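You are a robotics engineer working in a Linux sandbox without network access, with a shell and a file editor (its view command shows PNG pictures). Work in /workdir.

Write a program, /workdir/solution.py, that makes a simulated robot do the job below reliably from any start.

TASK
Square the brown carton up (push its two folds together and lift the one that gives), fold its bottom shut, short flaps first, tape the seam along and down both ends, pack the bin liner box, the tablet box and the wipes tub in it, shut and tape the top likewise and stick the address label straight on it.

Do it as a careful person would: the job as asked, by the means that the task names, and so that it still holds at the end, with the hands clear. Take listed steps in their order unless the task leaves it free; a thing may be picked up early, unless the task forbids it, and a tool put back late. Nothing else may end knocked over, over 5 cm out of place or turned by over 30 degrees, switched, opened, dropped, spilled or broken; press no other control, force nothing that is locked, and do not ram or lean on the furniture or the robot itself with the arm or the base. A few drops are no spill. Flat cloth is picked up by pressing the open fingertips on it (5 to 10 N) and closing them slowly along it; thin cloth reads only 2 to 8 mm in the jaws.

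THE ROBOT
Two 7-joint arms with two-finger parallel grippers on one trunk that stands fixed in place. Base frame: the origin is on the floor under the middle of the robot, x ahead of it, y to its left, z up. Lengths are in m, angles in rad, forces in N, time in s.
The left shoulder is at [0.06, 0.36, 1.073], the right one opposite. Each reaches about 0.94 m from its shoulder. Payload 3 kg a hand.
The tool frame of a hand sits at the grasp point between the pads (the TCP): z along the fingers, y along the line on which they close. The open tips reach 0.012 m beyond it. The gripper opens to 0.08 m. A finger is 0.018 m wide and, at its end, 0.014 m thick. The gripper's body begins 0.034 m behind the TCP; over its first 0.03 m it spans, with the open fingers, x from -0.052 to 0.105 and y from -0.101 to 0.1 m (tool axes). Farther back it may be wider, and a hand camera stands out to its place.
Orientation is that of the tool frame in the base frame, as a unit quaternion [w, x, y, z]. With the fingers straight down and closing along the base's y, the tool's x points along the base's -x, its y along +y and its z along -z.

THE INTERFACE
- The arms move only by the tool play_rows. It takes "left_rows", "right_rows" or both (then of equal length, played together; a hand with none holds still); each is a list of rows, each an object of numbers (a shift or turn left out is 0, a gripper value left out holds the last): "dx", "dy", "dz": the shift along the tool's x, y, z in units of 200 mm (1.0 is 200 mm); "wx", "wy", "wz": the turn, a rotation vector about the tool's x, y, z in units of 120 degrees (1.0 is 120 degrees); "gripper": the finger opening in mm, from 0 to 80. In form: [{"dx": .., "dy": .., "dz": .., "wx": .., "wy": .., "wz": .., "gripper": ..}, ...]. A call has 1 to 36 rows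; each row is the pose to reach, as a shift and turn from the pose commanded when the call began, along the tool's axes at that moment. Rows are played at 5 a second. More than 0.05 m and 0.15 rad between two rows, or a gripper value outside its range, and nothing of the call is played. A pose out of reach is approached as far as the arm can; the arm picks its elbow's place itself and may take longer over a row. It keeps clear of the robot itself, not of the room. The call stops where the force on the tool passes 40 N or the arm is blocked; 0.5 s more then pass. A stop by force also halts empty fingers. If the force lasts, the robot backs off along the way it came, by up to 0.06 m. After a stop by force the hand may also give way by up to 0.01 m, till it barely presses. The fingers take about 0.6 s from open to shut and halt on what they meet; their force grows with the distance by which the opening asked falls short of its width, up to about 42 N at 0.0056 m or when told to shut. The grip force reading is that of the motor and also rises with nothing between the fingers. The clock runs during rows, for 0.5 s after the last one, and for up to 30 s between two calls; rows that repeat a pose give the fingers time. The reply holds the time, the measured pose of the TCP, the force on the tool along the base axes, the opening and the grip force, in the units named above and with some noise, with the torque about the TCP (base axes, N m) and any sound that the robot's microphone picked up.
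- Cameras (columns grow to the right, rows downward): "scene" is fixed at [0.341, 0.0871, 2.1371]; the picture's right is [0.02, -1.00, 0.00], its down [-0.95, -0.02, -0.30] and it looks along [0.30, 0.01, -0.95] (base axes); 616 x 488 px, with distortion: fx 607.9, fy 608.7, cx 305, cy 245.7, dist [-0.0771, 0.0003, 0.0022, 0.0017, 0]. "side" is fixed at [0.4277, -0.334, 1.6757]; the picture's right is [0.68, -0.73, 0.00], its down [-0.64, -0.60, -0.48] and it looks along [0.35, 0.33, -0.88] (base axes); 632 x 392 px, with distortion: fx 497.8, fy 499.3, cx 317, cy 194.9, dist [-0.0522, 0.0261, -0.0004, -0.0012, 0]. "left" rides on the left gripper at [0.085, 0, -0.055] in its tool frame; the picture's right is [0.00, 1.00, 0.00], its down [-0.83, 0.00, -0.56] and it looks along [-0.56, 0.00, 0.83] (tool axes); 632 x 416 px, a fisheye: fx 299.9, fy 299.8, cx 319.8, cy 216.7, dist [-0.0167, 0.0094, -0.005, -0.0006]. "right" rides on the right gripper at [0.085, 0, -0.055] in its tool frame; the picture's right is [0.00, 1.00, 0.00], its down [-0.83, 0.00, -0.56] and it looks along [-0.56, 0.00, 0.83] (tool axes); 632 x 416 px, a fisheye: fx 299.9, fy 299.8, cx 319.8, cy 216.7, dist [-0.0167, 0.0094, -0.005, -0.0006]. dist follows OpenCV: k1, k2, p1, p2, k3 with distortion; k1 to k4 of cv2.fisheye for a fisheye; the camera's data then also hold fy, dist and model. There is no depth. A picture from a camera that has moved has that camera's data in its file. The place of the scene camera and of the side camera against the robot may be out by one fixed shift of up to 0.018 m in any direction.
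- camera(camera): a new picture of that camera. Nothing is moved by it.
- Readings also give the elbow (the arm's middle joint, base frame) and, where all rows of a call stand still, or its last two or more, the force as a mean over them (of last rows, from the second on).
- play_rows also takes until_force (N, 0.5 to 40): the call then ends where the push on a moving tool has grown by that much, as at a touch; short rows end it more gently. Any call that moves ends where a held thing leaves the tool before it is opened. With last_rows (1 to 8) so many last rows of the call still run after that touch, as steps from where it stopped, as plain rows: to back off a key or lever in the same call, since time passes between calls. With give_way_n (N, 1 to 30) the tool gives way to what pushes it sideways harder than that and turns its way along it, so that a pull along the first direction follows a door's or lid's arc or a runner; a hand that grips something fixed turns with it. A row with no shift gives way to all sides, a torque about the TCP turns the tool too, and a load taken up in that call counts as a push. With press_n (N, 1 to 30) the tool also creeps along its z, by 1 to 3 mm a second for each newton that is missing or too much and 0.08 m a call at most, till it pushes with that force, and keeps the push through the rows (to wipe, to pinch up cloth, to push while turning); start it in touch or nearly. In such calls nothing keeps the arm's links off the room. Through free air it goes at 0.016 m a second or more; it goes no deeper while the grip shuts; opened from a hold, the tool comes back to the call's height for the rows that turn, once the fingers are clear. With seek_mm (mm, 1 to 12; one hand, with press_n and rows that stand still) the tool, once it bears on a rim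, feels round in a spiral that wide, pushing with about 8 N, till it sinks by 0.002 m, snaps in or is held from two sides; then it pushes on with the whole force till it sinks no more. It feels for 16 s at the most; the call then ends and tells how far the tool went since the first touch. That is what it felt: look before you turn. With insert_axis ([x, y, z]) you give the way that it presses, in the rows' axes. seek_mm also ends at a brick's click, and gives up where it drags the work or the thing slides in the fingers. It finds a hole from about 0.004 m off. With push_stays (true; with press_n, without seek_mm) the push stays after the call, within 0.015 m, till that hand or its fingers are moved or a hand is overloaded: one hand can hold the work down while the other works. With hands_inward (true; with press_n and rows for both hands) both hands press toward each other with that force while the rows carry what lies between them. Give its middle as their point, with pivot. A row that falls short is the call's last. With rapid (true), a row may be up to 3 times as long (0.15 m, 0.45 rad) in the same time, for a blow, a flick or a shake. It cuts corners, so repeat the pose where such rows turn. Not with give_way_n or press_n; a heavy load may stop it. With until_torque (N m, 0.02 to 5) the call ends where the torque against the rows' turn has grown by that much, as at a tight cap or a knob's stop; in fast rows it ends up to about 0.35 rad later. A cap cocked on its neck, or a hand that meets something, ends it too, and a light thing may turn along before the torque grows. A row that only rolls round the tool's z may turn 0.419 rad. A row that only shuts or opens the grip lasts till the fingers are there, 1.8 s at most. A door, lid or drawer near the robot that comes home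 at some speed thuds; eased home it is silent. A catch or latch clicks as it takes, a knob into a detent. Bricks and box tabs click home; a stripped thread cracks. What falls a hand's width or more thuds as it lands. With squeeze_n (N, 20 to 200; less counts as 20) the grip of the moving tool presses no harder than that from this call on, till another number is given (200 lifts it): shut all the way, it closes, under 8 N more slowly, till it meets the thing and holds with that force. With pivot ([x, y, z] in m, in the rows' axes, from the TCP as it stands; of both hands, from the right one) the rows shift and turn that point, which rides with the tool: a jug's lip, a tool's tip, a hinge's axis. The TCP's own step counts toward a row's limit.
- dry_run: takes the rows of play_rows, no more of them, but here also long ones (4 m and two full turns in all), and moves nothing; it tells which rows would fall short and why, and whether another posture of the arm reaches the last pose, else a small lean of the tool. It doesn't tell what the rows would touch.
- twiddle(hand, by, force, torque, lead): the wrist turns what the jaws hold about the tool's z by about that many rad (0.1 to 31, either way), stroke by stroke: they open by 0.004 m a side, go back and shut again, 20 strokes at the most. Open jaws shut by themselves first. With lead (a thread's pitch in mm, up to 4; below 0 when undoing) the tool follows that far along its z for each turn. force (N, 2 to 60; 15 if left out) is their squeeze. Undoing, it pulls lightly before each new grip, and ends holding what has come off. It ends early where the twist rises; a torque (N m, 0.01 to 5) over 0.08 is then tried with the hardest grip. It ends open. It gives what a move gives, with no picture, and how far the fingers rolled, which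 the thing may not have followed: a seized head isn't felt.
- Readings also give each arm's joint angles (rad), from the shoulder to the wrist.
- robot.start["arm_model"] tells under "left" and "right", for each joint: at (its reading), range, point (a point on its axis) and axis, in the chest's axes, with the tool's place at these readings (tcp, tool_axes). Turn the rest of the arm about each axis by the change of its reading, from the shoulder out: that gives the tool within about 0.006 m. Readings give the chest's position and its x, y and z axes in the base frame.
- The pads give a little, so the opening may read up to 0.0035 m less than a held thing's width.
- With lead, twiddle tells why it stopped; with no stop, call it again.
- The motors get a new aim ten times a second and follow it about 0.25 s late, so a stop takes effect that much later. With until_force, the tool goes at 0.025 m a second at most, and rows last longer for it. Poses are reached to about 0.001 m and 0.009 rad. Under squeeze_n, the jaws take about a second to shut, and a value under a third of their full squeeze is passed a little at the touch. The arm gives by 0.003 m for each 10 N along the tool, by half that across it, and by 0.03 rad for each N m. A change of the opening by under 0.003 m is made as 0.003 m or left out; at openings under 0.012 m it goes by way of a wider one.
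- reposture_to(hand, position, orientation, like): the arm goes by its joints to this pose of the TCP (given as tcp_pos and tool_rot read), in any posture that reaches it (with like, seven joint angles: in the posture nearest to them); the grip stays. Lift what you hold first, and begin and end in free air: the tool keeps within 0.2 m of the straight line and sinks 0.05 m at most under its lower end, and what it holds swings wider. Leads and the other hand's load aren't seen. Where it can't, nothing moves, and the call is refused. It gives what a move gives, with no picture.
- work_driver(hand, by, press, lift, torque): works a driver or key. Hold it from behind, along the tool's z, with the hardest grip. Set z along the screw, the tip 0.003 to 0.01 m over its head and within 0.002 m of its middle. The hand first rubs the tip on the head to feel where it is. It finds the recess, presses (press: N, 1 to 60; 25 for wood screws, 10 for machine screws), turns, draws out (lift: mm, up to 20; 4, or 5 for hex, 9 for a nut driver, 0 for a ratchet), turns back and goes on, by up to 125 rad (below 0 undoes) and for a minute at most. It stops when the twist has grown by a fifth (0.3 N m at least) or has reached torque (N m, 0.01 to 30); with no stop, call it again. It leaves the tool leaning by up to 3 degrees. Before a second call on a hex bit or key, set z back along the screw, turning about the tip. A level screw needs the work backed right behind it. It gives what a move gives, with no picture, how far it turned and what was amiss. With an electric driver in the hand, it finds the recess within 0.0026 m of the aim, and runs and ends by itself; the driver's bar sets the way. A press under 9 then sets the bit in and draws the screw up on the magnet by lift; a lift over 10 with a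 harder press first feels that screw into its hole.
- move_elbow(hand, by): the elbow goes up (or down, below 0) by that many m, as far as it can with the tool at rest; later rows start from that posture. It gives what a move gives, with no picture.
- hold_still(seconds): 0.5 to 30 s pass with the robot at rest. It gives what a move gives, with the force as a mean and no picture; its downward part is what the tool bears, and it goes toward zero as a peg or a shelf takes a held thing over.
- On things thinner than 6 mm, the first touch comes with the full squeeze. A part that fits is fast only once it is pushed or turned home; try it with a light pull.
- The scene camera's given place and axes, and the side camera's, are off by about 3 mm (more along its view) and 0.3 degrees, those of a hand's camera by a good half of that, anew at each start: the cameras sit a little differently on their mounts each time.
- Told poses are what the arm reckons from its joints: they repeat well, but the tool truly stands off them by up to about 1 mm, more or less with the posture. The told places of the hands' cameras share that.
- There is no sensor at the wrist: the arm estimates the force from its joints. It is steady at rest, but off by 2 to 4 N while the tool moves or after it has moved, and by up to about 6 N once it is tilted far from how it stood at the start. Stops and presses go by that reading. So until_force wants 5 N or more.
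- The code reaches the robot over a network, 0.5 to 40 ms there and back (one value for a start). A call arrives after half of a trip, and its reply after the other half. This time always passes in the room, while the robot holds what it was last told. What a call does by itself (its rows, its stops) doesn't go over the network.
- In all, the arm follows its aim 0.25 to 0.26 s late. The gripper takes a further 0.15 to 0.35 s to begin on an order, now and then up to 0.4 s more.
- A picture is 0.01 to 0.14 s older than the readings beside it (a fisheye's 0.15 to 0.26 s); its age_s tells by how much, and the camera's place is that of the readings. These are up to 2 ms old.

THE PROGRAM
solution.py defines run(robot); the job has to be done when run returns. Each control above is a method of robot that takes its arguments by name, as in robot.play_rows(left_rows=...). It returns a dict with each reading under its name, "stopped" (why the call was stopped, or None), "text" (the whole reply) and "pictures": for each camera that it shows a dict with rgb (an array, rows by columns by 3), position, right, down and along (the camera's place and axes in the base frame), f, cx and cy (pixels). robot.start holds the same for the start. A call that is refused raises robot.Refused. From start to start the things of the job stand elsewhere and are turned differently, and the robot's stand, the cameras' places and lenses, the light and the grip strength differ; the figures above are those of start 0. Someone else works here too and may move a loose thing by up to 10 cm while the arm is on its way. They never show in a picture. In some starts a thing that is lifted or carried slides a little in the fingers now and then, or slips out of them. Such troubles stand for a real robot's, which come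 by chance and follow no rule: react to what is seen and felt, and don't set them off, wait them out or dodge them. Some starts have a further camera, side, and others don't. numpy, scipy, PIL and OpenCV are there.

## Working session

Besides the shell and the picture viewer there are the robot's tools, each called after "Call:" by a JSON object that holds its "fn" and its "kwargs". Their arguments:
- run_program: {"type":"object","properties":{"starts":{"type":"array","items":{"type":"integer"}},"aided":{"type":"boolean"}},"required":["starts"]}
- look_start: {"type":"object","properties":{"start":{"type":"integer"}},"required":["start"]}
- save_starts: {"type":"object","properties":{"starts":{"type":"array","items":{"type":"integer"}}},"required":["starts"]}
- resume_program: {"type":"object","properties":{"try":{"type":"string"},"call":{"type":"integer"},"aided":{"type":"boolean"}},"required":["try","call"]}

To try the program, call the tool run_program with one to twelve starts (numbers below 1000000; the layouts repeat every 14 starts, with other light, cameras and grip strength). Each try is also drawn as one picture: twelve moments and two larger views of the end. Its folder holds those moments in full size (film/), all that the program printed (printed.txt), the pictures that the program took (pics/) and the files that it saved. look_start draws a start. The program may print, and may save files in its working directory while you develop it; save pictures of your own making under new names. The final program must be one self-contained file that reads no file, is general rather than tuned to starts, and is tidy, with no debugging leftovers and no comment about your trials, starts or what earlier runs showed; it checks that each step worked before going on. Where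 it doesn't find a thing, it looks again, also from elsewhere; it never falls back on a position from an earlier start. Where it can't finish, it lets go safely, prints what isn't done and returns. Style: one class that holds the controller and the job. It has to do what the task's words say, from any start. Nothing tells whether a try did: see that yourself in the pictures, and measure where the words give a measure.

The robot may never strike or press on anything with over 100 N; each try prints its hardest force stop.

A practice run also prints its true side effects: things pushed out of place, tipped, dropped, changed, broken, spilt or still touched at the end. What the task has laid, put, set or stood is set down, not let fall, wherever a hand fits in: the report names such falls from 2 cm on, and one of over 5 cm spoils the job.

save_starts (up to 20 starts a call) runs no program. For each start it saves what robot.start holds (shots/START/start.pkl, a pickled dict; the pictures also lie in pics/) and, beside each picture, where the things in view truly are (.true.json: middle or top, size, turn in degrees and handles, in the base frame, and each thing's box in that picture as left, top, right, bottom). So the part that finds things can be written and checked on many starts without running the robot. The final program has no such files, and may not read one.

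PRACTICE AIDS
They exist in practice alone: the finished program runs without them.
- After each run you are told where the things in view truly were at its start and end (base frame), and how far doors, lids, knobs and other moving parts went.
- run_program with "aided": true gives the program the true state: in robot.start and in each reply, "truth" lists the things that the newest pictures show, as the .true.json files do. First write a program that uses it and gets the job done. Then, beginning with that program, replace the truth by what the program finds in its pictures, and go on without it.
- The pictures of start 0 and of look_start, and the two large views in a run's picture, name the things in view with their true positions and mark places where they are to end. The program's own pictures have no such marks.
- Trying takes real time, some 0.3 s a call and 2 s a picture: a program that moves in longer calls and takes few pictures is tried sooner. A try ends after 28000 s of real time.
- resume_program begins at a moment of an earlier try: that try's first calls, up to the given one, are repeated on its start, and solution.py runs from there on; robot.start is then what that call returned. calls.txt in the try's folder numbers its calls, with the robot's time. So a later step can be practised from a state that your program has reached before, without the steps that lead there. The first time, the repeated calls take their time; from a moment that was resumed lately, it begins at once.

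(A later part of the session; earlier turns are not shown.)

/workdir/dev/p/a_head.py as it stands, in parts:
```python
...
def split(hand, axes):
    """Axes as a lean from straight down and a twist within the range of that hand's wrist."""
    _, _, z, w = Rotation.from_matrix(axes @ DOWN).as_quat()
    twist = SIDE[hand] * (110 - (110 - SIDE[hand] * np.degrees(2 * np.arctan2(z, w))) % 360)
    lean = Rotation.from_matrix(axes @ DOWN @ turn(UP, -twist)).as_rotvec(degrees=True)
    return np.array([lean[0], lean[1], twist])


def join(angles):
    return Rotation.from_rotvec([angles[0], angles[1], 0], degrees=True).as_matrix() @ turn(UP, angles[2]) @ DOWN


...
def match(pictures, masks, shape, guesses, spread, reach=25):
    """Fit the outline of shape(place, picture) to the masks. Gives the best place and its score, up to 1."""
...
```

View /workdir/runs/071_start7/film.png

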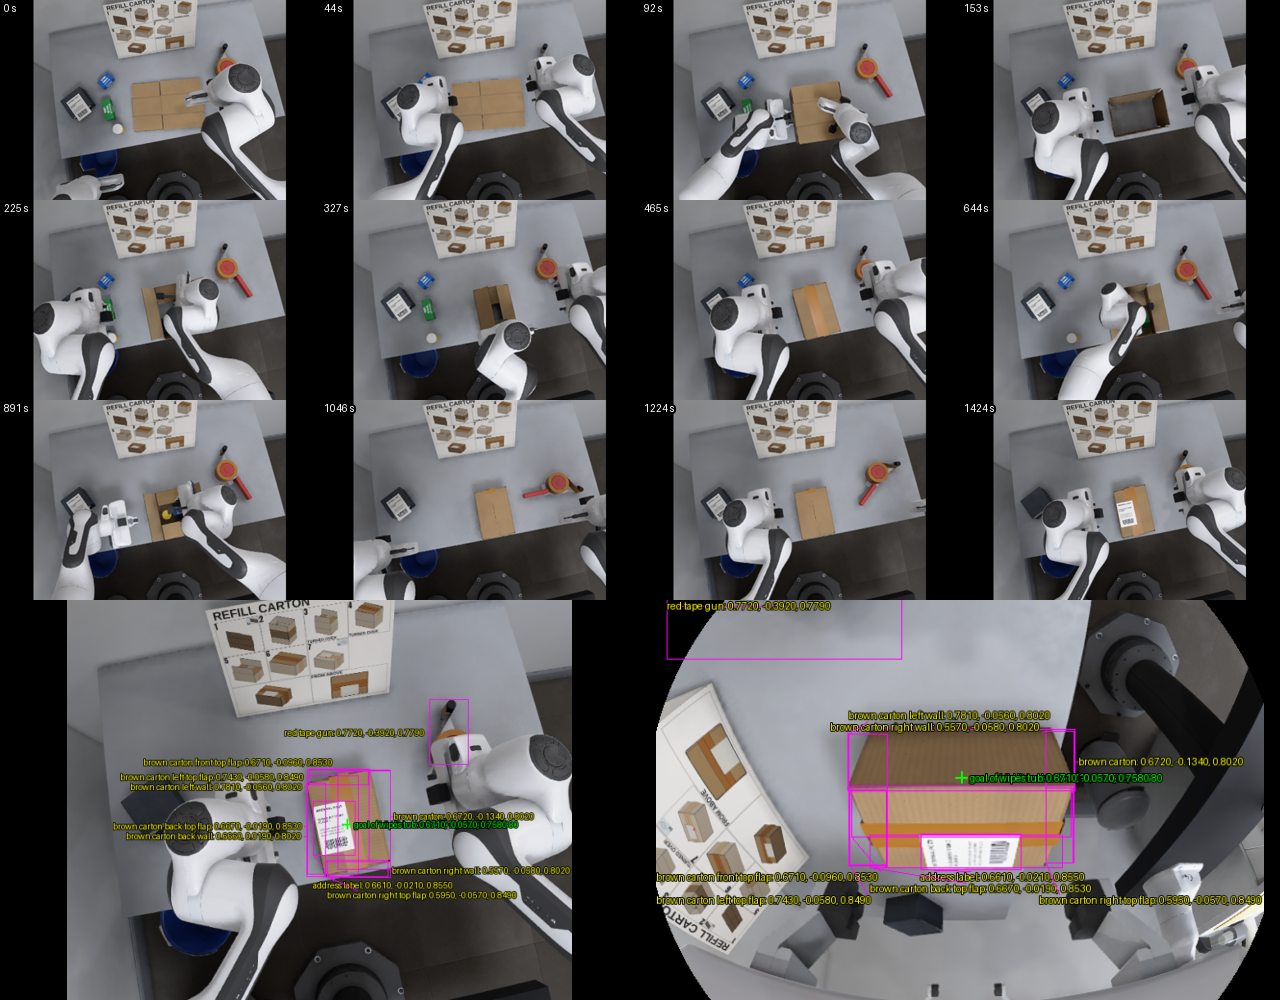

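```bash
cd /workdir/dev && cat p/f_tape.py; cat gl.sh
```

```text
    # The tape

    def holding_gun(self, origin, axes):
        """The pose of the right hand that has the gun there."""
        return origin + axes @ (self.hold[0], 0, self.hold[1]), axes @ turn(Y, self.hold[2]) @ DOWN

    def gun_pose(self, rise):
        return self.holding_gun(spot(self.places[GUN], 0.779 + rise), turn(UP, self.places[GUN][2]))

    def swing_poses(self):
        """From the gun lying flat to the gun hanging head down beside the carton, all close over the table."""
        return [self.gun_pose(0.03)] + [(np.array([0.74, -0.38, 0.78 + 0.189 * sin(dive) + 0.029 * cos(dive)]),
                                         turn(UP, -90) @ turn(Y, dive + self.hold[2]) @ DOWN) for dive in range(0, 91, 15)]

    def roller_pose(self, near, up, lean=0.0):
        """The pose that has the gun's roller there, with the handle leaning towards the robot."""
        axes = turn(self.left, -lean) @ np.column_stack([-UP, -self.near, -self.left])
        return self.holding_gun(self.on(0, near, up) - axes @ ROLLER, axes)

    def check_hold(self):
        """See how the hanging gun has drooped in the jaws. If it seems to have slid too, feel for the table with it."""
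        picture = self.picture(RIGHT)
        picture["free"][300:] = False
        picture["free"][350:412, 290:350] = True
        guesses = [np.r_[self.hold + change, 0, 0] for change in ((0, 0, 0), (0, 0, -10), (-0.04, 0, -5))]
        hold, score = match([picture], [filled(paint(picture, "red"), 2000)], lambda hold, _: handle_shape(hold, self.pose(RIGHT)),
                            guesses, np.array([0.01, 0.003, 6, 0.003, 1]))
        if score < 0.75:
            raise RuntimeError("the tape gun has twisted in the jaws")
        self.hold = np.r_[GUN_HOLD[0], hold[1:3]]
        if abs(hold[0] - GUN_HOLD[0]) > 0.004:
            hanging = self.swing_poses()[-1]
            self.play({RIGHT: [hanging, shifted(hanging, -UP * 0.045)]}, step=0.005, until_force=7)
            self.hold[0] = ROLLER[0] + 0.012 + TABLE - self.aim[RIGHT][0][2]
            self.nudge(RIGHT, UP * 0.03)

    def find_gun(self):
        """The origin and axes of the gun, however it lies."""
        pictures = []
        for x, y, twist in ((0.6, -0.44, 0), (0.72, -0.5, 60), (0.76, -0.27, 90), (0.66, -0.12, 0)):
            pictures += self.pictures_from({RIGHT: (np.array([x, y, 1.1]), turn(UP, twist) @ leaning(-X, 5))})
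        place, score = match_gun(pictures)
        if score < 0.3:
            raise RuntimeError("the tape gun isn't found")
        return gun_frame(place)

    def gun_merit(self, gun, pose, opening):
        """How well the right hand can take the fallen gun in this pose; below zero if it can't."""
        reach, lean = stretch(RIGHT, shifted(pose, -pose[1][:, 2] * 0.03)), np.linalg.norm(split(RIGHT, pose[1])[:2])
        if reach > 0.717 or lean > 70:
            return -1.0
        points = hand_points(pose, opening)
        local = (points[:len(BODY)] - gun[0]) @ gun[1]
        local[:, 2] = np.abs(local[:, 2])
        space = min(room(points, [(spot(self.carton), self.carton[2], HALF_LENGTH, HALF_WIDTH, self.top + 0.05 - TABLE)]),
                    room(local, [(X * 0.005, 0, 0.065, 0.011, 0.013), (ROLL, 0, 0.045, 0.045, 0.027)]), points[:, 2].min() - TABLE, 0.01)
        beyond = np.minimum(points[:, 0] - 0.87 - 0.34 * (points[:, 2] - TABLE), points[:, 1] + 0.27).max()
        return space / (1 + lean / 30 + 60 * max(reach - 0.69, 0) + 100 * max(beyond, 0))

    def drag_gun(self, gun):
        """Draw a gun that can't be gripped into the open, with the fingertips on its roll or its handle."""
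        rise = 0.053 * np.hypot(*gun[1][2, :2]) + 0.028 * abs(gun[1][2, 2])
        tops = [(gun[0] + gun[1] @ ROLL + UP * rise, 1), *((gun[0] + gun[1][:, 0] * along + UP * 0.014, 0.2) for along in (-0.05, 0, 0.04))]
        poses = [(touching(top, UP, join(angles)), worth) for top, worth in tops
                 for angles in itertools.product(range(-45, 46, 15), range(-45, 46, 15), range(0, 360, 30))]
        pose, _ = max(poses, key=lambda choice: self.gun_merit(gun, choice[0], 0) * choice[1])
        if self.gun_merit(gun, pose, 0) < 0:
            raise RuntimeError("the tape gun lies out of reach")
        self.travel({RIGHT: shifted(pose, UP * 0.025)}, {RIGHT: 0})
        self.nudge(RIGHT, -UP * 0.045, step=0.005, until_force=7)
        way = spot((0.74, -0.44), 0) - spot(gun[0] + gun[1] @ ROLL, 0)
        self.play({RIGHT: [shifted(self.aim[RIGHT], by) for by in (way * Y * 0.7, way)]}, step=0.008, press_n=10)
        self.nudge(RIGHT, UP * 0.05)

    def recover_gun(self):
        """Bring a gun that has slipped out of the hand back to lie flat at its place."""
        for _ in tries("the tape gun can't be put back", 8):
            if self.gun_home is None:
                return
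            self.attempt(self.find_standing, (52, 90), (90,))
            origin, axes = gun = self.find_gun()
            grips = [((origin + axes @ grip[0], axes @ grip[1]), *rest) for grip, *rest in gun_grips(self.gun_home)]
            pose, opening, _, goal = max(grips, key=lambda grip: self.gun_merit(gun, *grip[:2]) / (1 + grip[2]))
            if self.gun_merit(gun, pose, opening) < 0:
                self.drag_gun(gun)
                continue
            self.travel({RIGHT: shifted(pose, -pose[1][:, 2] * 0.06)}, {RIGHT: opening})
            if self.play({RIGHT: [pose]}, step=0.01, until_force=9) or self.jaws(RIGHT, 0) < 0.018:
                self.jaws(RIGHT, opening)
                self.nudge(RIGHT, -pose[1][:, 2] * 0.07, step=0.02)
                continue
            self.nudge(RIGHT, UP * 0.03, step=0.006)
            beside = pose[0][1] < self.carton[1] - 0.17
            self.travel({RIGHT: shifted(goal, UP * 0.06)}, over=pose[0][2] + 0.06 if beside else self.top + 0.17)
            self.play({RIGHT: [shifted(goal, -UP * 0.02)]}, step=0.005, until_force=8)
            self.jaws(RIGHT, opening)
            self.nudge(RIGHT, -goal[1][:, 2] * 0.09, step=0.01)
            if axes[:, 2] @ pose[1][:, 2] < -0.5:
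                self.places[GUN], self.gun_home = self.gun_home, None

    def take_gun(self):
        self.gun_home = self.places[GUN]
        for _ in tries("the tape gun can't be picked up", 4):
            place, self.hold = self.places[GUN], GUN_HOLD
            picture, = self.pictures_from({RIGHT: self.gun_pose(0.14)})
            if not self.spot_thing(GUN, picture):
                self.survey(RIGHT, [GUN])
            elif np.linalg.norm((self.places[GUN] - place)[:3] * (1, 1, 0.001)) < 0.02:
                self.settle({RIGHT: [self.gun_pose(0.06)]}, {RIGHT: 0.036}, step=0.03)
                blocked = self.play({RIGHT: [self.gun_pose(0)]}, step=0.01, until_force=9)
                if not blocked and abs(self.jaws(RIGHT, 0) - 0.022) < 0.003:
                    self.gun_home, self.put_down = self.places[GUN], self.put_gun_back
                    self.settle({RIGHT: [self.gun_pose(0.005), self.gun_pose(0.015), *self.swing_poses()]})
                    return
                self.jaws(RIGHT, 0.036)

    def put_gun_back(self):
        position, axes = self.aim[RIGHT]
        offset = position - self.on(0, 0, 0)
        clear = position + unit(offset) * 0.025
        self.play({RIGHT: [(clear, axes), (clear - self.left * max(offset @ self.left + 0.14, 0), axes), *self.swing_poses()[::-1]]})
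        self.play({RIGHT: [self.gun_pose(-0.01)]}, step=0.005, until_force=9)
        self.release(RIGHT, 0.036)
        self.gun_home = None
        self.nudge(RIGHT, UP * 0.1)

    def run_roller(self, stages):
        self.play({RIGHT: [self.roller_pose(*stage) for stage in stages]})
        return self.heard()

    def heard(self):
        return self.state["text"].partition("heard:")[2].partition("\n")[0]

    def hold_flaps_shut(self):
        """Press both long flaps down at the near end, one finger on each, and see where the carton then stands."""
        def straddle(height):
            return self.on(0, 0.092, height + 0.012), facing(-UP, self.near)

        self.travel({LEFT: straddle(0.065), RIGHT: shifted(self.side_views(self.top + 0.14)[RIGHT], -Y * 0.06)}, {LEFT: 0.076})
        for angle in (45, 53, 62, 74, 94):
            self.play({LEFT: [straddle(0.06 * cos(angle) + 0.001)]}, {LEFT: WIDTH + CARD - 0.12 * sin(angle)}, step=0.01)
        place, score = self.match_carton([self.picture(hand) for hand in SIDE], lambda place, _: carton_shape(place, self.top),
                                         [np.r_[self.carton[:4], [90] * 4]], (0.01, 0.02, 4, 1, 0.1, 0.1, 0.1, 0.1))
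        if score < 0.5:
            raise RuntimeError("the flaps aren't held shut")
        self.carton = place

    def lay_strip(self, tail):
        """Run the gun up the far end, along the seam and down the near end."""
        self.hold_flaps_shut()
        self.take_gun()
        self.check_hold()
        way = [shifted(self.roller_pose(-0.14, -tail, 8), -self.left * 0.14)]
        wall = [(near, -tail, 8) for near in (-0.136, -0.133, -0.127, -0.121, -0.116)]
        wall += [(-0.113 + 0.013 * t, -tail + (tail - 0.009) * t, 8) for t in np.linspace(0, 1, 9)]
        corner = [(-0.108, -0.008, 8), (-0.116, -0.004, 6), (-0.121, 0.004, 5), (-0.12, 0.016, 3), (-0.111, 0.021, 1),
                  (-0.105, 0.018), (-0.105, 0.011), (-0.105, 0.011)]
        self.play({RIGHT: way + [self.roller_pose(*stage) for stage in wall + corner]})
        stuck, sounds = self.heard().count("rip") > 1, self.heard().partition("rip")[2]
        sounds += self.run_roller([(near, 0.0115) for near in np.linspace(-0.1, -0.065, 8)])
        if self.opening(RIGHT) > 0.0245:
            raise RuntimeError("the tape gun is caught at the far edge")
        anchor = touching(self.on(0.052, 0.02, CARD / 2), UP, leaning(self.left, 45))
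        self.nudge(LEFT, UP * 0.03)
        self.settle({LEFT: [shifted(anchor, (self.left + UP) * 0.06), shifted(anchor, UP * 0.01)]}, {LEFT: 0})
        self.play({LEFT: [shifted(anchor, -UP * 0.006)]}, step=0.005)
        sounds += self.run_roller([(near, 0.012) for near in np.linspace(-0.06, 0.09, 20)])
        sounds += self.run_roller([(0.09 + 0.01 * t, 0.012 - 0.003 * t, 55 * t) for t in np.linspace(0, 1, 14)[1:]])
        corner = [(0.105, 0.01, 55), (0.11, 0.012, 55), (0.117, 0.017, 58), (0.126, 0.015, 64), (0.131, 0.007, 71),
                  (0.132, -0.002, 78), (0.13, -0.007, 84), (0.125, -0.007, 84)]
        sounds += self.run_roller(corner + [(0.12, up, 84) for up in np.linspace(-0.007, -0.025, 5)])
        end = np.clip(10 * (self.opening(RIGHT) - 0.0221), 0, 0.012) - tail
        cut = self.run_roller([(0.12, up, 84) for up in np.linspace(-0.028, end, 5)]
                              + [(0.12, end, lean) for lean in (77, 70, 63, 56, 50, 46, 46, 42, 42, 42)])
        self.strip_whole = stuck and "snap" not in sounds and "snap" in cut
        self.put_gun_back()
        self.nudge(LEFT, self.left * 0.03 + UP * 0.06)

    def taped(self, picture, line):
        """Whether tape lies along these points: there the colour is fuller than on the card beside them."""
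        outer, *inner, other = (sample(picture, line + self.left * offset)[1:].prod(0) for offset in (-0.038, -0.011, 0.011, 0.038))
        return np.mean(np.minimum(*inner) > 1.1 * (outer + other) / 2) > 0.85

    def seam_is_taped(self):
        def wall(end):
            return [self.on(0, end * HALF_LENGTH, up) for up in np.linspace(-0.033, -0.008, 10)]

        self.nudge(LEFT, self.left * 0.15)
        axes = turn(UP, self.carton[2]) @ DOWN
        near, = self.pictures_from({RIGHT: (self.on(-0.03, 0.15, 0.1), axes)})
        far, = self.pictures_from({RIGHT: (self.on(-0.05, -0.125, 0.06), turn(self.left, -20) @ turn(UP, 160) @ axes)})
        self.travel({RIGHT: self.side_views(1.08)[RIGHT]})
        seam = [self.on(0, along, CARD) for along in np.linspace(-0.105, 0.105, 30)]
        return self.taped(near, wall(1)) and self.taped(near, seam) and self.taped(far, wall(-1))

    def tape(self, tail):
        for attempt in tries("the tape doesn't lie along the seam and down both ends", 4):
            if not (self.strip_whole and self.top < TABLE + WIDTH):
                self.recover_gun()
            self.slide_to_bench()
            if (self.strip_whole or attempt > 1) and self.seam_is_taped():
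                self.strip_whole = False
                return
            self.lay_strip(tail)
#!/bin/bash
# gl.sh run : gun recovery log
grep -E "CASE|RESULT|GUN|recover_gun|drag_gun|TROUBLE|stopped|reach|TAPED" /workdir/runs/$1/log.txt | grep -v " pic \|find_gun\|as much as was asked" | sed -E "s/ T\[[^]]*\]//; s/ q\[[^]]*\]//; s/'name': 'red tape gun', //; s/'size': \[[^]]*\], //; s/; the commanded.*//; s/t[0-9]+ //; s/<[a-z_<>]+:[0-9]+//" | cut -c1-150
```

```bash
cd /workdir/dev && cat lg.sh; grep -n -E "TROUBLE|HOLD|TAPED|=== " ../runs/071_start7/log.txt | cut -c1-200 | head -60
```

```text
#!/bin/bash
# lg.sh run first_stage [last_stage] : compact log
awk -v a="=== stage $2 " -v b="=== stage $((${3:-$2}+1)) " 'index($0,a){p=1} index($0,b){p=0} p' /workdir/runs/$1/log.txt | sed -E 's/ q\[[^]]*\]//g; s/:[0-9]+<[a-z_<>]+:/:/; s/; the commanded pose.*//; s/the force on the tool changed by as much as was asked/touch/' | grep -v "^Trace\|File \"\|try: fn\|~~\|raise \| pic "
1:=== stage 0 finding the things after call 0
25:=== stage 1 making room after call 13
38:=== stage 2 squaring the carton after call 23
78:=== stage 3 standing it bottom up after call 53
89:=== stage 4 setting it straight after call 61
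106:=== stage 5 opening the long bottom flaps after call 73
127:=== stage 6 folding the short bottom flaps after call 89
151:=== stage 7 folding the long bottom flaps after call 106
173:=== stage 8 taping the bottom after call 123
197:   HOLD [58.0 0.7 1.4] sc 0.98
201:!!! TROUBLE the tape gun is caught at the far edge
215:=== stage 8 taping the bottom after call 154
239:   HOLD [58.0 0.1 0.6] sc 0.98
272:   TAPED True [0.29 0.60 0.64 0.33]
273:   TAPED True [0.41 0.72 0.76 0.43]
274:   TAPED True [0.32 0.44 0.40 0.30]
275:=== stage 9 turning the carton upright after call 196
291:=== stage 10 setting it straight again after call 209
297:=== stage 11 opening the long top flaps after call 212
318:=== stage 12 packing the goods after call 228
428:!!! TROUBLE the arm was stopped: stopped in row 6 (left hand): the held thing left the tool; the commanded pose is now the measured one
435:=== stage 12 packing the goods after call 322
478:=== stage 13 folding the short top flaps after call 355
502:=== stage 14 folding the long top flaps after call 372
524:=== stage 15 taping the top after call 389
558:   HOLD [58.0 -0.2 0.7] sc 0.98
562:!!! TROUBLE the tape gun is caught at the far edge
575:=== stage 15 taping the top after call 427
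599:!!! TROUBLE the arm was stopped: stopped in row 23 (right hand): the held thing left the tool; the commanded pose is now the measured one
606:=== stage 15 taping the top after call 450
654:!!! TROUBLE the arm was stopped: stopped in row 14 (right hand): the held thing left the tool; the commanded pose is now the measured one
661:=== stage 15 taping the top after call 492
709:!!! TROUBLE the arm was stopped: stopped in row 15 (right hand): the held thing left the tool; the commanded pose is now the measured one
716:=== stage 15 taping the top after call 534
764:   HOLD [58.0 0.4 1.0] sc 0.99
798:   TAPED True [0.29 0.55 0.61 0.33]
799:   TAPED True [0.42 0.70 0.73 0.43]
800:   TAPED True [0.30 0.47 0.45 0.29]
801:=== stage 16 sticking the label on after call 595
831:=== stage 17 pressing the label down straight after call 616
855:=== stage 18 putting the tape gun back after call 631
```

```bash
cd /workdir/dev && sed -n '173,214p;524,562p;585,606p' ../runs/071_start7/log.txt | sed -E 's/ q\[[^]]*\]//g; s/:[0-9]+<[a-z_<>]+:/:/; s/; the commanded pose.*//; s/the force on the tool changed by as much as was asked/touch/' | grep -v "^Trace\|File \"\|try: fn\|~~\|raise \| pic " | cut -c1-210
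```

```text
=== stage 8 taping the bottom after call 123
124 t322 travel:608  |l [656 111 1086] F[-0.3 0.4 -1.7] w79.6 g0 T[0.05 -0.07 0.02] |r [656 -229 1087] F[-0.6 0.0 0.7] w79.5 g0 T[0.06 -0.16 -0.01]
   FIT ('[655.7 -58.3]', '[1.2 -2.0 53.2 52.0 90.0 90.0]') sc 0.91
   TRUE front [0.656, -0.134, 0.876] yaw 1.0 tilt 90 inside [0.655, -0.057, 0.921] bB=52.7 fB=51.7 lB=88.3 rB=88.4 bT=1.9 bW=91.7 lW=88.3 rW=88.3
127 t328 travel:1238  |l [563 -59 1004] F[0.2 1.3 0.4] w75.7 g0 T[-0.15 0.08 0.07] |r [656 -288 1066] F[0.2 -0.5 -0.2] w79.5 g0 T[0.07 -0.02 0.01]
128 t329 hold_flaps_shut:1249  |l [564 -60 982] F[-1.5 -1.0 -0.3] w68.7 g0 T[0.20 -0.16 0.14]
129 t330 hold_flaps_shut:1249  |l [564 -61 976] F[-1.1 -2.0 1.3] w57.8 g0 T[0.17 -0.13 0.09]
130 t331 hold_flaps_shut:1249  |l [564 -61 969] F[-0.1 -1.7 3.2] w47.7 g0 T[0.16 0.05 0.19]
131 t332 hold_flaps_shut:1249  |l [564 -61 958] F[-0.8 0.5 5.0] w37.5 g0 T[0.01 -0.16 0.22]
132 t333 hold_flaps_shut:1249  |l [564 -61 941] F[-1.6 0.6 8.3] w32.5 g0 T[-0.05 0.10 0.09]
   FIT ('[660.0 -55.7]', '[1.0 -2.9 90.0 90.0 90.0 90.0]') sc 0.87
   TRUE front [0.656, -0.134, 0.876] yaw 1.0 tilt 90 inside [0.655, -0.058, 0.921] bB=90.1 fB=90.1 lB=89.8 rB=89.8 bT=1.5 bW=91.6 lW=88.3 rW=88.3
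135 t338 travel:1204  |r [780 -427 921] F[-1.3 -0.1 -0.1] w79.5 g0 T[0.00 -0.18 0.04]
   SPOT tape gun True [ 0.7256 -0.4492 20.829   0.307   0.125   0.058 ] sc 1.00 err [-1.4 -0.2] -0.2 z0.779 tilt 0
137 t340 take_gun:1250  |l [564 -61 941] F[-1.3 0.6 8.4] w32.9 g0 T[-0.06 0.12 0.10] |r [780 -428 840] F[-0.4 -1.2 -1.1] w35.7 g0 T[0.04 -0.06 -0.04]
138 t342 take_gun:1250  |l [564 -61 941] F[-1.5 0.8 8.7] w32.9 g0 T[-0.09 0.15 0.12] |r [779 -429 780] F[0.5 0.6 -0.3] w35.7 g0 T[0.00 -0.01 0.06]
139 t344 jaws:1210  |r [779 -429 781] F[-2.0 0.3 3.6] w21.9 g32 T[0.08 0.13 0.00]
140 t350 take_gun:1250  |l [564 -61 941] F[0.5 0.5 8.2] w33.0 g0 T[-0.04 0.15 0.05] |r [741 -380 969] F[2.5 1.1 -4.3] w21.9 g32 T[0.15 -0.17 0.26]
   HOLD [58.0 0.7 1.4] sc 0.98
142 t357 lay_strip:1303  |l [564 -61 940] F[0.3 0.7 7.9] w33.0 g0 T[-0.07 0.16 0.11] |r [802 -54 1119] F[7.1 -0.6 2.8] w21.9 g32 T[0.00 -0.79 0.20]
     >> heard: rip, rip, rip
143 t359 run_roller:1259  |l [564 -61 940] F[-1.6 1.4 8.5] w33.1 g0 T[-0.08 0.20 0.18] |r [762 -55 1120] F[8.7 0.6 1.4] w25.6 g32 T[0.37 -1.48 0.11]
!!! TROUBLE the tape gun is caught at the far edge
144 t367 put_gun_back:1415  |r [756 -422 806] F[-0.4 0.9 -4.8] w21.9 g32 T[-0.20 0.27 0.07]
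     >> heard: snap
145 t368 put_gun_back:1415  |r [762 -429 806] F[-1.1 0.0 -3.6] w21.9 g32 T[-0.22 0.17 0.04]
146 t370 put_gun_back:1415  |r [762 -428 781] F[-0.7 -0.2 -1.2] w21.9 g32 T[-0.16 -0.25 0.06]
     >> stopped in row 8 (right hand): touch
147 t371 jaws:554  |r [761 -428 781] F[-0.4 -0.1 0.0] w35.8 g0 T[-0.06 -0.08 0.04]
148 t372 put_gun_back:1415  |r [762 -427 880] F[0.7 0.5 -1.2] w35.8 g0 T[-0.01 0.00 0.11]
149 t373 jaws:554  |l [564 -61 941] F[0.7 0.9 2.4] w49.2 g0 T[-0.08 0.11 0.08]
150 t374 jaws:554  |r [763 -428 881] F[-0.6 0.1 -1.1] w51.9 g0 T[0.01 -0.13 0.06]
151 t376 attempt:1406  |l [564 -61 990] F[-0.4 0.6 -2.0] w49.3 g0 T[0.04 0.01 -0.10] |r [766 -427 930] F[-1.7 0.9 -0.3] w51.9 g0 T[-0.14 -0.19 -0.01]
152 t380 travel:1415  |l [581 330 1100] F[0.3 -0.2 -1.9] w49.3 g0 T[0.07 0.02 0.04] |r [585 -330 1102] F[-0.9 0.5 -1.3] w51.9 g0 T[0.02 -0.11 0.05]
153 t381 unwind:1415 reposture_to |l [580 330 1100] F[0.9 0.1 -1.8] w49.3 g0 T[0.06 0.09 0.01]
154 t382 unwind:1415 reposture_to |r [580 -330 1101] F[-0.6 -0.7 0.5] w51.9 g0 T[0.12 -0.11 0.07]
=== stage 15 taping the top after call 389
390 t930 travel:608  |l [659 137 1012] F[-0.4 0.0 -2.8] w79.3 g0 T[-0.01 0.03 -0.01] |r [659 -203 1013] F[-1.3 1.0 1.8] w80.0 g0 T[0.03 -0.17 -0.03]
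   FIT ('[658.8 -32.0]', '[2.9 1.3 53.3 41.9 90.0 90.0]') sc 0.88
   TRUE front [0.665, -0.108, 0.802] yaw -177.0 tilt 90 inside [0.661, -0.031, 0.758] bB=90.0 fB=90.0 lB=89.7 bT=52.4 fT=41.3 lT=87.9 rT=88.3 bW=91.7 lW=88.3 rW=88.3
393 t934 travel:952  |l [653 87 814] F[0.2 1.2 -3.1] w50.3 g0 T[-0.22 0.26 -0.04] |r [664 -151 814] F[-0.1 -0.3 -1.6] w49.9 g0 T[0.17 -0.10 0.05]
394 t935 roll:971  |l [656 62 815] F[-0.6 11.5 -2.6] w50.4 g0 T[-0.38 0.30 -0.09] |r [665 -125 814] F[0.0 -9.2 1.6] w49.9 g0 T[-0.02 -0.26 -0.01]
395 t940 roll:971  |l [662 34 815] F[1.2 11.9 -1.6] w50.3 g0 T[-0.22 0.34 -0.07] |r [661 -152 815] F[-1.1 -8.7 1.0] w49.9 g0 T[0.01 -0.15 -0.02]
396 t940 roll:971  |l [662 34 815] F[1.0 12.1 -1.6] w50.3 g0 T[-0.21 0.34 -0.11] |r [661 -152 815] F[-1.1 -8.7 1.1] w49.9 g0 T[0.02 -0.14 -0.03]
397 t942 roll:971  |l [660 58 815] F[0.4 2.4 -1.2] w50.3 g0 T[-0.16 0.13 -0.01] |r [660 -178 815] F[0.1 1.1 -1.0] w49.9 g0 T[0.14 0.06 0.00]
398 t945 travel:608  |l [661 110 1013] F[-1.7 2.2 -1.4] w80.0 g0 T[-0.17 -0.07 -0.04] |r [660 -230 1013] F[-0.7 -0.2 -0.3] w80.0 g0 T[0.10 -0.13 0.02]
   FIT ('[660.6 -60.2]', '[0.2 1.1 53.4 41.5 90.0 90.0]') sc 0.84
   TRUE front [0.663, -0.137, 0.802] yaw -180.0 tilt 90 inside [0.663, -0.06, 0.758] bB=90.0 fB=90.0 lB=89.7 bT=52.3 fT=41.2 lT=87.8 rT=88.3 bW=91.7 lW=88.3 rW=88.3
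401 t950 travel:1238  |l [568 -60 929] F[-0.8 -1.1 0.0] w76.0 g0 T[0.13 0.00 0.05] |r [661 -290 992] F[-0.7 1.1 0.0] w80.0 g0 T[-0.07 -0.09 -0.06]
402 t951 hold_flaps_shut:1249  |l [569 -61 908] F[0.7 -0.5 0.8] w69.1 g0 T[-0.01 0.07 0.13]
403 t952 hold_flaps_shut:1249  |l [569 -61 902] F[-0.2 -1.4 0.7] w58.3 g0 T[0.12 0.14 0.02]
404 t954 hold_flaps_shut:1249  |l [570 -60 895] F[-0.6 -0.1 4.9] w47.3 g0 T[0.07 0.17 0.07]
405 t955 hold_flaps_shut:1249  |l [570 -60 886] F[0.7 -0.2 7.8] w37.9 g0 T[0.02 0.15 0.09]
406 t956 hold_flaps_shut:1249  |l [570 -60 867] F[-0.6 0.8 10.4] w33.1 g0 T[0.11 0.13 0.07]
   FIT ('[664.7 -56.4]', '[-0.8 1.3 90.0 90.0 90.0 90.0]') sc 0.85
   TRUE front [0.662, -0.134, 0.802] yaw 179.0 tilt 90 inside [0.663, -0.058, 0.758] bB=90.0 fB=90.0 lB=89.7 rB=89.7 bT=90.2 fT=90.1 lT=89.9 rT=89.9 bW=91.7 rW=88.3
409 t960 travel:1204  |r [767 -424 921] F[0.1 1.2 0.2] w80.0 g0 T[-0.10 0.02 0.10]
   SPOT tape gun True [ 0.7143 -0.4428 20.3983  0.307   0.125   0.058 ] sc 1.00 err [-1.7 0.2] 0.4 z0.779 tilt 0
411 t962 take_gun:1250  |l [570 -60 867] F[-0.5 0.4 10.1] w33.3 g0 T[0.09 0.12 0.06] |r [768 -423 840] F[-1.0 1.0 0.6] w36.2 g0 T[-0.10 -0.07 0.05]
412 t965 take_gun:1250  |l [570 -60 867] F[-0.8 0.3 9.9] w33.3 g0 T[0.10 0.14 0.07] |r [769 -423 780] F[-0.4 -0.4 -0.4] w36.2 g0 T[0.05 -0.05 0.15]
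413 t966 jaws:1210  |r [769 -423 780] F[0.6 -0.4 0.0] w21.9 g32 T[0.05 -0.10 0.06]
414 t972 take_gun:1250  |l [570 -60 867] F[-1.6 0.9 10.1] w33.4 g0 T[0.11 0.14 0.05] |r [740 -380 969] F[0.8 0.0 -2.9] w21.9 g32 T[0.01 0.00 0.02]
   HOLD [58.0 -0.2 0.7] sc 0.98
416 t979 lay_strip:1303  |l [570 -60 867] F[-0.6 -0.5 8.5] w33.6 g0 T[0.12 0.11 0.04] |r [806 -58 1042] F[7.0 1.7 -1.0] w22.1 g32 T[0.12 -1.15 0.21]
     >> heard: rip, rip, rip
417 t981 run_roller:1259  |l [570 -60 867] F[-0.8 0.1 9.1] w33.6 g0 T[0.14 0.12 0.07] |r [767 -57 1046] F[8.0 -0.6 3.1] w25.8 g33 T[0.11 -1.40 0.20]
!!! TROUBLE the tape gun is caught at the far edge
435 t1020 hold_flaps_shut:1249  |l [568 -57 882] F[-0.5 -0.3 -0.8] w37.9 g0 T[0.09 -0.06 0.08]
436 t1021 hold_flaps_shut:1249  |l [568 -57 867] F[-3.3 1.8 9.4] w34.0 g0 T[0.19 -0.02 0.09]
   FIT ('[664.6 -55.9]', '[-0.9 1.0 90.0 90.0 90.0 90.0]') sc 0.88
   TRUE front [0.661, -0.134, 0.802] yaw 179.0 tilt 90 inside [0.663, -0.057, 0.758] bB=90.0 fB=90.0 lB=89.7 rB=89.7 bT=90.0 fT=90.1 lT=89.8 rT=89.8 bW=91.7 rW=88.3
439 t1025 travel:1204  |r [769 -422 920] F[-2.2 -0.5 -0.1] w80.0 g0 T[0.10 -0.19 0.01]
   SPOT tape gun True [ 0.7051 -0.4385 20.2318  0.307   0.125   0.058 ] sc 1.00 err [-0.9 -0.5] 0.2 z0.779 tilt 0
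441 t1027 take_gun:1250  |l [569 -57 867] F[-2.8 1.3 9.7] w34.0 g0 T[0.20 -0.03 0.10] |r [759 -418 840] F[-1.6 1.1 1.1] w35.7 g0 T[-0.06 -0.05 -0.08]
442 t1030 take_gun:1250  |l [569 -57 867] F[-2.7 1.3 9.6] w34.0 g0 T[0.18 -0.01 0.10] |r [760 -419 780] F[-0.3 1.7 0.4] w35.7 g0 T[-0.19 -0.09 0.07]
443 t1031 jaws:1210  |r [760 -419 780] F[-1.8 1.8 1.0] w21.9 g32 T[-0.23 -0.35 0.19]
444 t1036 take_gun:1250  |l [569 -57 867] F[0.0 -0.6 1.4] w34.0 g0 T[0.08 -0.03 0.06] |r [741 -380 918] F[-0.9 0.4 -0.8] w0.0 g25 T[0.08 -0.19 -0.06]
     >> stopped in row 23 (right hand): the held thing left the tool
!!! TROUBLE the arm was stopped: stopped in row 23 (right hand): the held thing left the tool
445 t1037 jaws:554  |l [569 -57 867] F[0.2 -0.6 0.3] w49.9 g0 T[0.10 -0.04 0.06]
446 t1038 jaws:554  |r [741 -380 918] F[-1.0 0.4 -0.8] w16.1 g0 T[0.08 -0.20 -0.06]
447 t1040 attempt:1406  |l [569 -57 916] F[-0.5 1.1 -2.4] w49.9 g0 T[-0.09 -0.06 0.02] |r [740 -410 958] F[1.3 1.4 -0.5] w16.1 g0 T[0.01 0.07 -0.01]
448 t1046 travel:1415  |l [579 330 1099] F[-0.6 1.4 0.6] w49.9 g0 T[-0.07 -0.09 0.01] |r [580 -330 1099] F[-0.7 0.9 0.7] w16.1 g0 T[-0.09 -0.07 0.12]
449 t1047 unwind:1415 reposture_to |l [580 330 1100] F[-0.7 1.7 -0.6] w49.9 g0 T[-0.09 -0.09 -0.01]
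450 t1048 unwind:1415 reposture_to |r [580 -330 1100] F[-2.2 0.3 -0.9] w16.1 g0 T[-0.05 -0.22 0.12]
=== stage 15 taping the top after call 450
```

```bash
cd /workdir/dev && cat > st_far.py <<'E'
import re,glob,sys
for f in sorted(glob.glob('../runs/0[67]*/log.txt')):
    if int(f.split('/')[2][:3])<int(sys.argv[1]): continue
    L=open(f).read().split('\n')
    for i,l in enumerate(L):
        if 'HOLD [' in l:
            fit=true=None
            for j in range(i,max(i-14,0),-1):
                if 'TRUE front' in L[j] and true is None: true=L[j]
                if "FIT (" in L[j]: fit=L[j]; break
            if not fit or not true: continue
            fx=re.findall(r'-?\d+\.?\d*',fit)
            m=re.search(r'inside \[([^]]*)\]',true)
            fr=re.search(r'front \[([^]]*)\] yaw (\S+)',true)
            ins=[float(v)*1000 for v in m.group(1).split(',')] if m else [0,0,0]
            rows=[x for x in L[i+1:i+8] if re.match(r'\d+ t',x) and ('lay_strip' in x or 'run_roller' in x)][:2]
            out=[]
            for r in rows:
                r=r.split('|r')[-1]
                m=re.search(r'\[(\S+) (\S+) (\S+)\] F\[([^]]*)\] w(\S+) g(\S+) T\[\S+ (\S+)',r)
                if m: out.append(f"x{m[1]} z{m[3]} F[{m[4]}] w{m[5]} T{m[7]}"); g=m[6]
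            caught=any('caught' in x for x in L[i:i+9])
            print(f.split('/')[2],'top' if ins[2]<800 else 'bot',f"ex{float(fx[0])-ins[0]:+.1f} ey{float(fx[1])-ins[1]:+.1f} sk{fx[3]}",l.strip()[5:-8],'g'+g,' | '.join(out),'CAUGHT' if caught else '')
E
python3 st_far.py 64
```

```text
065_start12 bot ex+3.6 ey+1.8 sk-2.4 [58.0 0.4 0.7] g29 x809 z1118 F[4.1 0.3 6.3] w22.0 T-0.43 | x769 z1121 F[0.6 -0.2 9.2] w22.0 T0.22 
065_start12 top ex+1.5 ey+1.4 sk0.1 [58.0 0.8 0.4] g29 x801 z1047 F[0.7 1.3 9.5] w22.0 T0.13 | x761 z1047 F[2.1 0.8 10.9] w22.0 T0.16 
065_start13 bot ex+3.3 ey+3.2 sk-1.5 [58.0 0.3 0.5] g41 x807 z1118 F[3.4 1.9 1.4] w21.8 T0.32 | x767 z1119 F[3.6 4.1 2.8] w21.8 T0.29 
065_start13 top ex+1.2 ey+2.4 sk0.4 [58.0 -0.1 -0.1] g41 x800 z1044 F[2.7 0.8 2.8] w21.8 T0.32 | x760 z1044 F[2.7 2.6 2.9] w21.8 T0.44 
065_start47 bot ex+3.0 ey+2.7 sk-1.2 [58.0 -1.8 0.1] g40 x814 z1119 F[0.5 -0.9 5.1] w21.8 T0.16 | x773 z1119 F[0.7 -1.1 7.1] w21.8 T0.43 
065_start47 top ex+1.9 ey+2.2 sk0.2 [57.7 -1.8 0.7] g40 x800 z1042 F[0.4 -0.3 -1.8] w21.8 T0.19 | x760 z1042 F[-1.3 -0.7 -0.7] w21.8 T0.07 
065_start47 top ex+1.4 ey+2.3 sk0.1 [58.0 -1.8 0.5] g40 x804 z1044 F[2.3 -0.2 5.3] w21.8 T0.09 | x764 z1045 F[1.0 0.0 6.3] w21.8 T0.19 
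065_start9 bot ex+2.9 ey+2.4 sk-2.1 [58.0 0.5 0.8] g35 x804 z1120 F[1.7 -1.3 8.2] w22.0 T0.22 | x764 z1121 F[2.6 -0.7 7.4] w22.0 T0.29 
065_start9 top ex+0.6 ey+1.7 sk-0.5 [58.0 -0.1 0.7] g35 x800 z1047 F[1.1 0.0 9.4] w22.0 T0.31 | x760 z1047 F[3.4 -0.1 9.8] w22.0 T0.26 
066_start1 bot ex+3.0 ey+1.5 sk-2.3 [58.0 -1.5 0.7] g38 x804 z1120 F[5.3 -6.2 5.6] w21.8 T-0.23 | x764 z1120 F[5.6 -6.8 4.7] w21.8 T-0.11 
066_start1 top ex+2.3 ey+0.6 sk-0.5 [58.0 -1.5 1.2] g38 x801 z1046 F[8.2 -7.4 5.2] w21.8 T-0.61 | x760 z1047 F[6.3 -7.2 6.0] w21.8 T0.03 
066_start11 bot ex+4.1 ey+2.0 sk-2.2 [58.0 0.3 -9.4] g20 x804 z1120 F[-1.5 1.3 5.1] w22.1 T-0.04 | x764 z1120 F[-1.1 1.5 4.8] w22.1 T0.01 
066_start11 top ex-0.1 ey+1.6 sk1.2 [56.9 -0.0 -9.4] g20 x797 z1047 F[-0.1 1.2 6.3] w22.1 T-0.16 | x756 z1047 F[0.7 2.5 3.5] w22.1 T-0.17 
066_start12 bot ex+5.0 ey+2.2 sk-3.9 [58.0 -0.0 0.7] g29 x804 z1120 F[2.7 -0.4 11.0] w22.0 T0.33 | x763 z1120 F[2.2 0.5 10.5] w22.0 T0.18 
066_start12 top ex-1.2 ey+1.2 sk1.9 [58.0 -0.7 0.8] g29 x802 z1047 F[0.7 0.8 9.7] w22.0 T0.34 | x763 z1047 F[2.7 0.5 9.9] w22.0 T0.08 
066_start2 bot ex+2.1 ey+3.1 sk-1.7 [58.0 -0.5 0.4] g37 x807 z1117 F[0.6 2.0 2.8] w21.9 T-0.27 | x768 z1120 F[4.3 1.2 6.7] w25.4 T-1.01 CAUGHT
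066_start2 bot ex+2.1 ey+3.7 sk-2.0 [58.0 0.3 0.8] g37 x804 z1119 F[-3.3 1.0 6.6] w21.9 T0.57 | x764 z1120 F[-2.8 0.0 7.4] w21.9 T0.57 
066_start2 top ex+1.2 ey+2.5 sk-0.6 [58.0 -0.0 0.7] g37 x804 z1044 F[-1.1 1.8 3.5] w21.9 T0.06 | x763 z1047 F[-3.1 1.2 7.2] w21.9 T0.53 
066_start3 bot ex+0.4 ey+3.3 sk-1.9 [58.0 -2.8 0.5] g28 x800 z1119 F[2.1 3.2 3.1] w21.8 T0.25 | x759 z1119 F[4.5 1.9 4.7] w21.8 T0.46 
066_start3 bot ex-0.1 ey+3.5 sk-2.3 [58.0 -2.7 0.3] g27 x802 z1119 F[2.9 1.4 3.6] w21.8 T0.32 | x762 z1119 F[3.3 3.6 3.5] w21.8 T0.29 
066_start3 top ex+2.0 ey+1.8 sk1.1 [58.0 -3.2 1.0] g27 x800 z1046 F[1.8 3.2 2.9] w21.8 T0.32 | x760 z1046 F[4.4 2.0 4.3] w21.8 T0.47 
066_start47 bot ex+2.5 ey+2.1 sk-1.9 [58.0 -0.9 0.2] g40 x803 z1119 F[0.4 -1.7 5.1] w21.8 T0.17 | x763 z1119 F[1.3 -1.0 5.2] w21.8 T0.42 
066_start47 top ex+0.9 ey+2.4 sk0.3 [56.9 -1.1 0.4] g40 x799 z1046 F[0.4 -0.6 6.2] w21.8 T0.28 | x759 z1046 F[1.4 -0.7 7.5] w21.8 T0.36 
071_start19 bot ex+1.5 ey+1.8 sk-1.4 [56.9 -1.2 -2.2] g21 x803 z1120 F[2.9 3.8 9.2] w22.0 T0.12 | x762 z1121 F[3.3 2.9 6.4] w22.0 T0.35 
071_start19 top ex+1.4 ey+1.2 sk-0.3 [58.0 -0.9 0.2] g21 x799 z1046 F[3.4 2.3 6.1] w22.0 T0.33 | x760 z1046 F[3.8 4.1 5.8] w22.0 T0.46 
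071_start3 bot ex+1.9 ey+1.0 sk-2.2 [58.0 -2.0 1.2] g28 x807 z1120 F[3.3 2.4 4.0] w21.8 T0.27 | x767 z1121 F[4.5 2.8 6.9] w21.8 T0.34 
071_start3 bot ex+1.8 ey+2.1 sk-2.5 [58.0 -1.6 0.8] g27 x812 z1121 F[3.7 3.2 8.2] w21.8 T0.35 | x773 z1122 F[3.4 3.3 7.3] w21.8 T0.46 
071_start3 top ex+4.1 ey+0.6 sk0.5 [58.0 -1.9 1.1] g27 x804 z1047 F[4.2 3.0 4.0] w21.8 T0.22 | x764 z1047 F[2.7 3.1 4.7] w21.8 T0.44 
071_start4 bot ex+3.5 ey+2.1 sk-1.6 [58.0 -0.0 0.1] g22 x808 z1122 F[1.9 -3.6 7.3] w22.0 T0.20 | x768 z1122 F[1.5 -3.0 7.1] w22.0 T0.37 
071_start4 top ex+1.4 ey+1.5 sk-0.5 [58.0 -0.3 -0.2] g22 x799 z1048 F[1.1 -1.9 10.9] w22.0 T0.39 | x758 z1048 F[1.6 -1.7 9.5] w22.0 T0.16 
071_start6 bot ex+3.9 ey+2.3 sk-2.7 [58.0 2.0 -2.4] g41 x803 z1120 F[1.1 0.6 6.2] w21.9 T0.37 | x763 z1121 F[1.1 0.3 8.9] w21.9 T0.29 
071_start6 top ex+2.1 ey+1.0 sk-0.2 [58.0 1.3 0.9] g41 x799 z1047 F[2.1 1.8 6.4] w21.9 T0.25 | x759 z1048 F[2.1 0.9 5.5] w21.9 T0.35 
071_start7 bot ex+5.0 ey+2.3 sk-2.9 [58.0 0.7 1.4] g32 x802 z1119 F[7.1 -0.6 2.8] w21.9 T-0.79 | x762 z1120 F[8.7 0.6 1.4] w25.6 T-1.48 CAUGHT
071_start7 bot ex+5.5 ey+2.9 sk-3.3 [58.0 0.1 0.6] g32 x800 z1120 F[2.6 0.8 6.3] w21.9 T0.01 | x760 z1121 F[2.3 0.1 5.4] w21.9 T0.01 
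071_start7 top ex+1.7 ey+1.6 sk1.3 [58.0 -0.2 0.7] g33 x806 z1042 F[7.0 1.7 -1.0] w22.1 T-1.15 | x767 z1046 F[8.0 -0.6 3.1] w25.8 T-1.40 CAUGHT
071_start7 top ex+1.7 ey+1.8 sk1.2 [58.0 0.4 1.0] g32 x805 z1047 F[1.6 -0.9 4.8] w21.9 T0.13 | x765 z1047 F[2.2 0.8 4.8] w21.9 T0.06 
071_start8 bot ex+3.9 ey+1.5 sk-2.4 [58.0 -0.7 0.3] g27 x806 z1119 F[-0.8 -1.1 6.2] w21.9 T0.33 | x766 z1119 F[0.4 1.7 6.2] w21.9 T0.38 
071_start8 top ex+1.8 ey+1.5 sk0.9 [58.0 0.1 0.4] g27 x802 z1045 F[0.3 -1.7 6.3] w21.9 T0.26 | x762 z1045 F[1.7 0.4 6.8] w21.9 T0.40 
```

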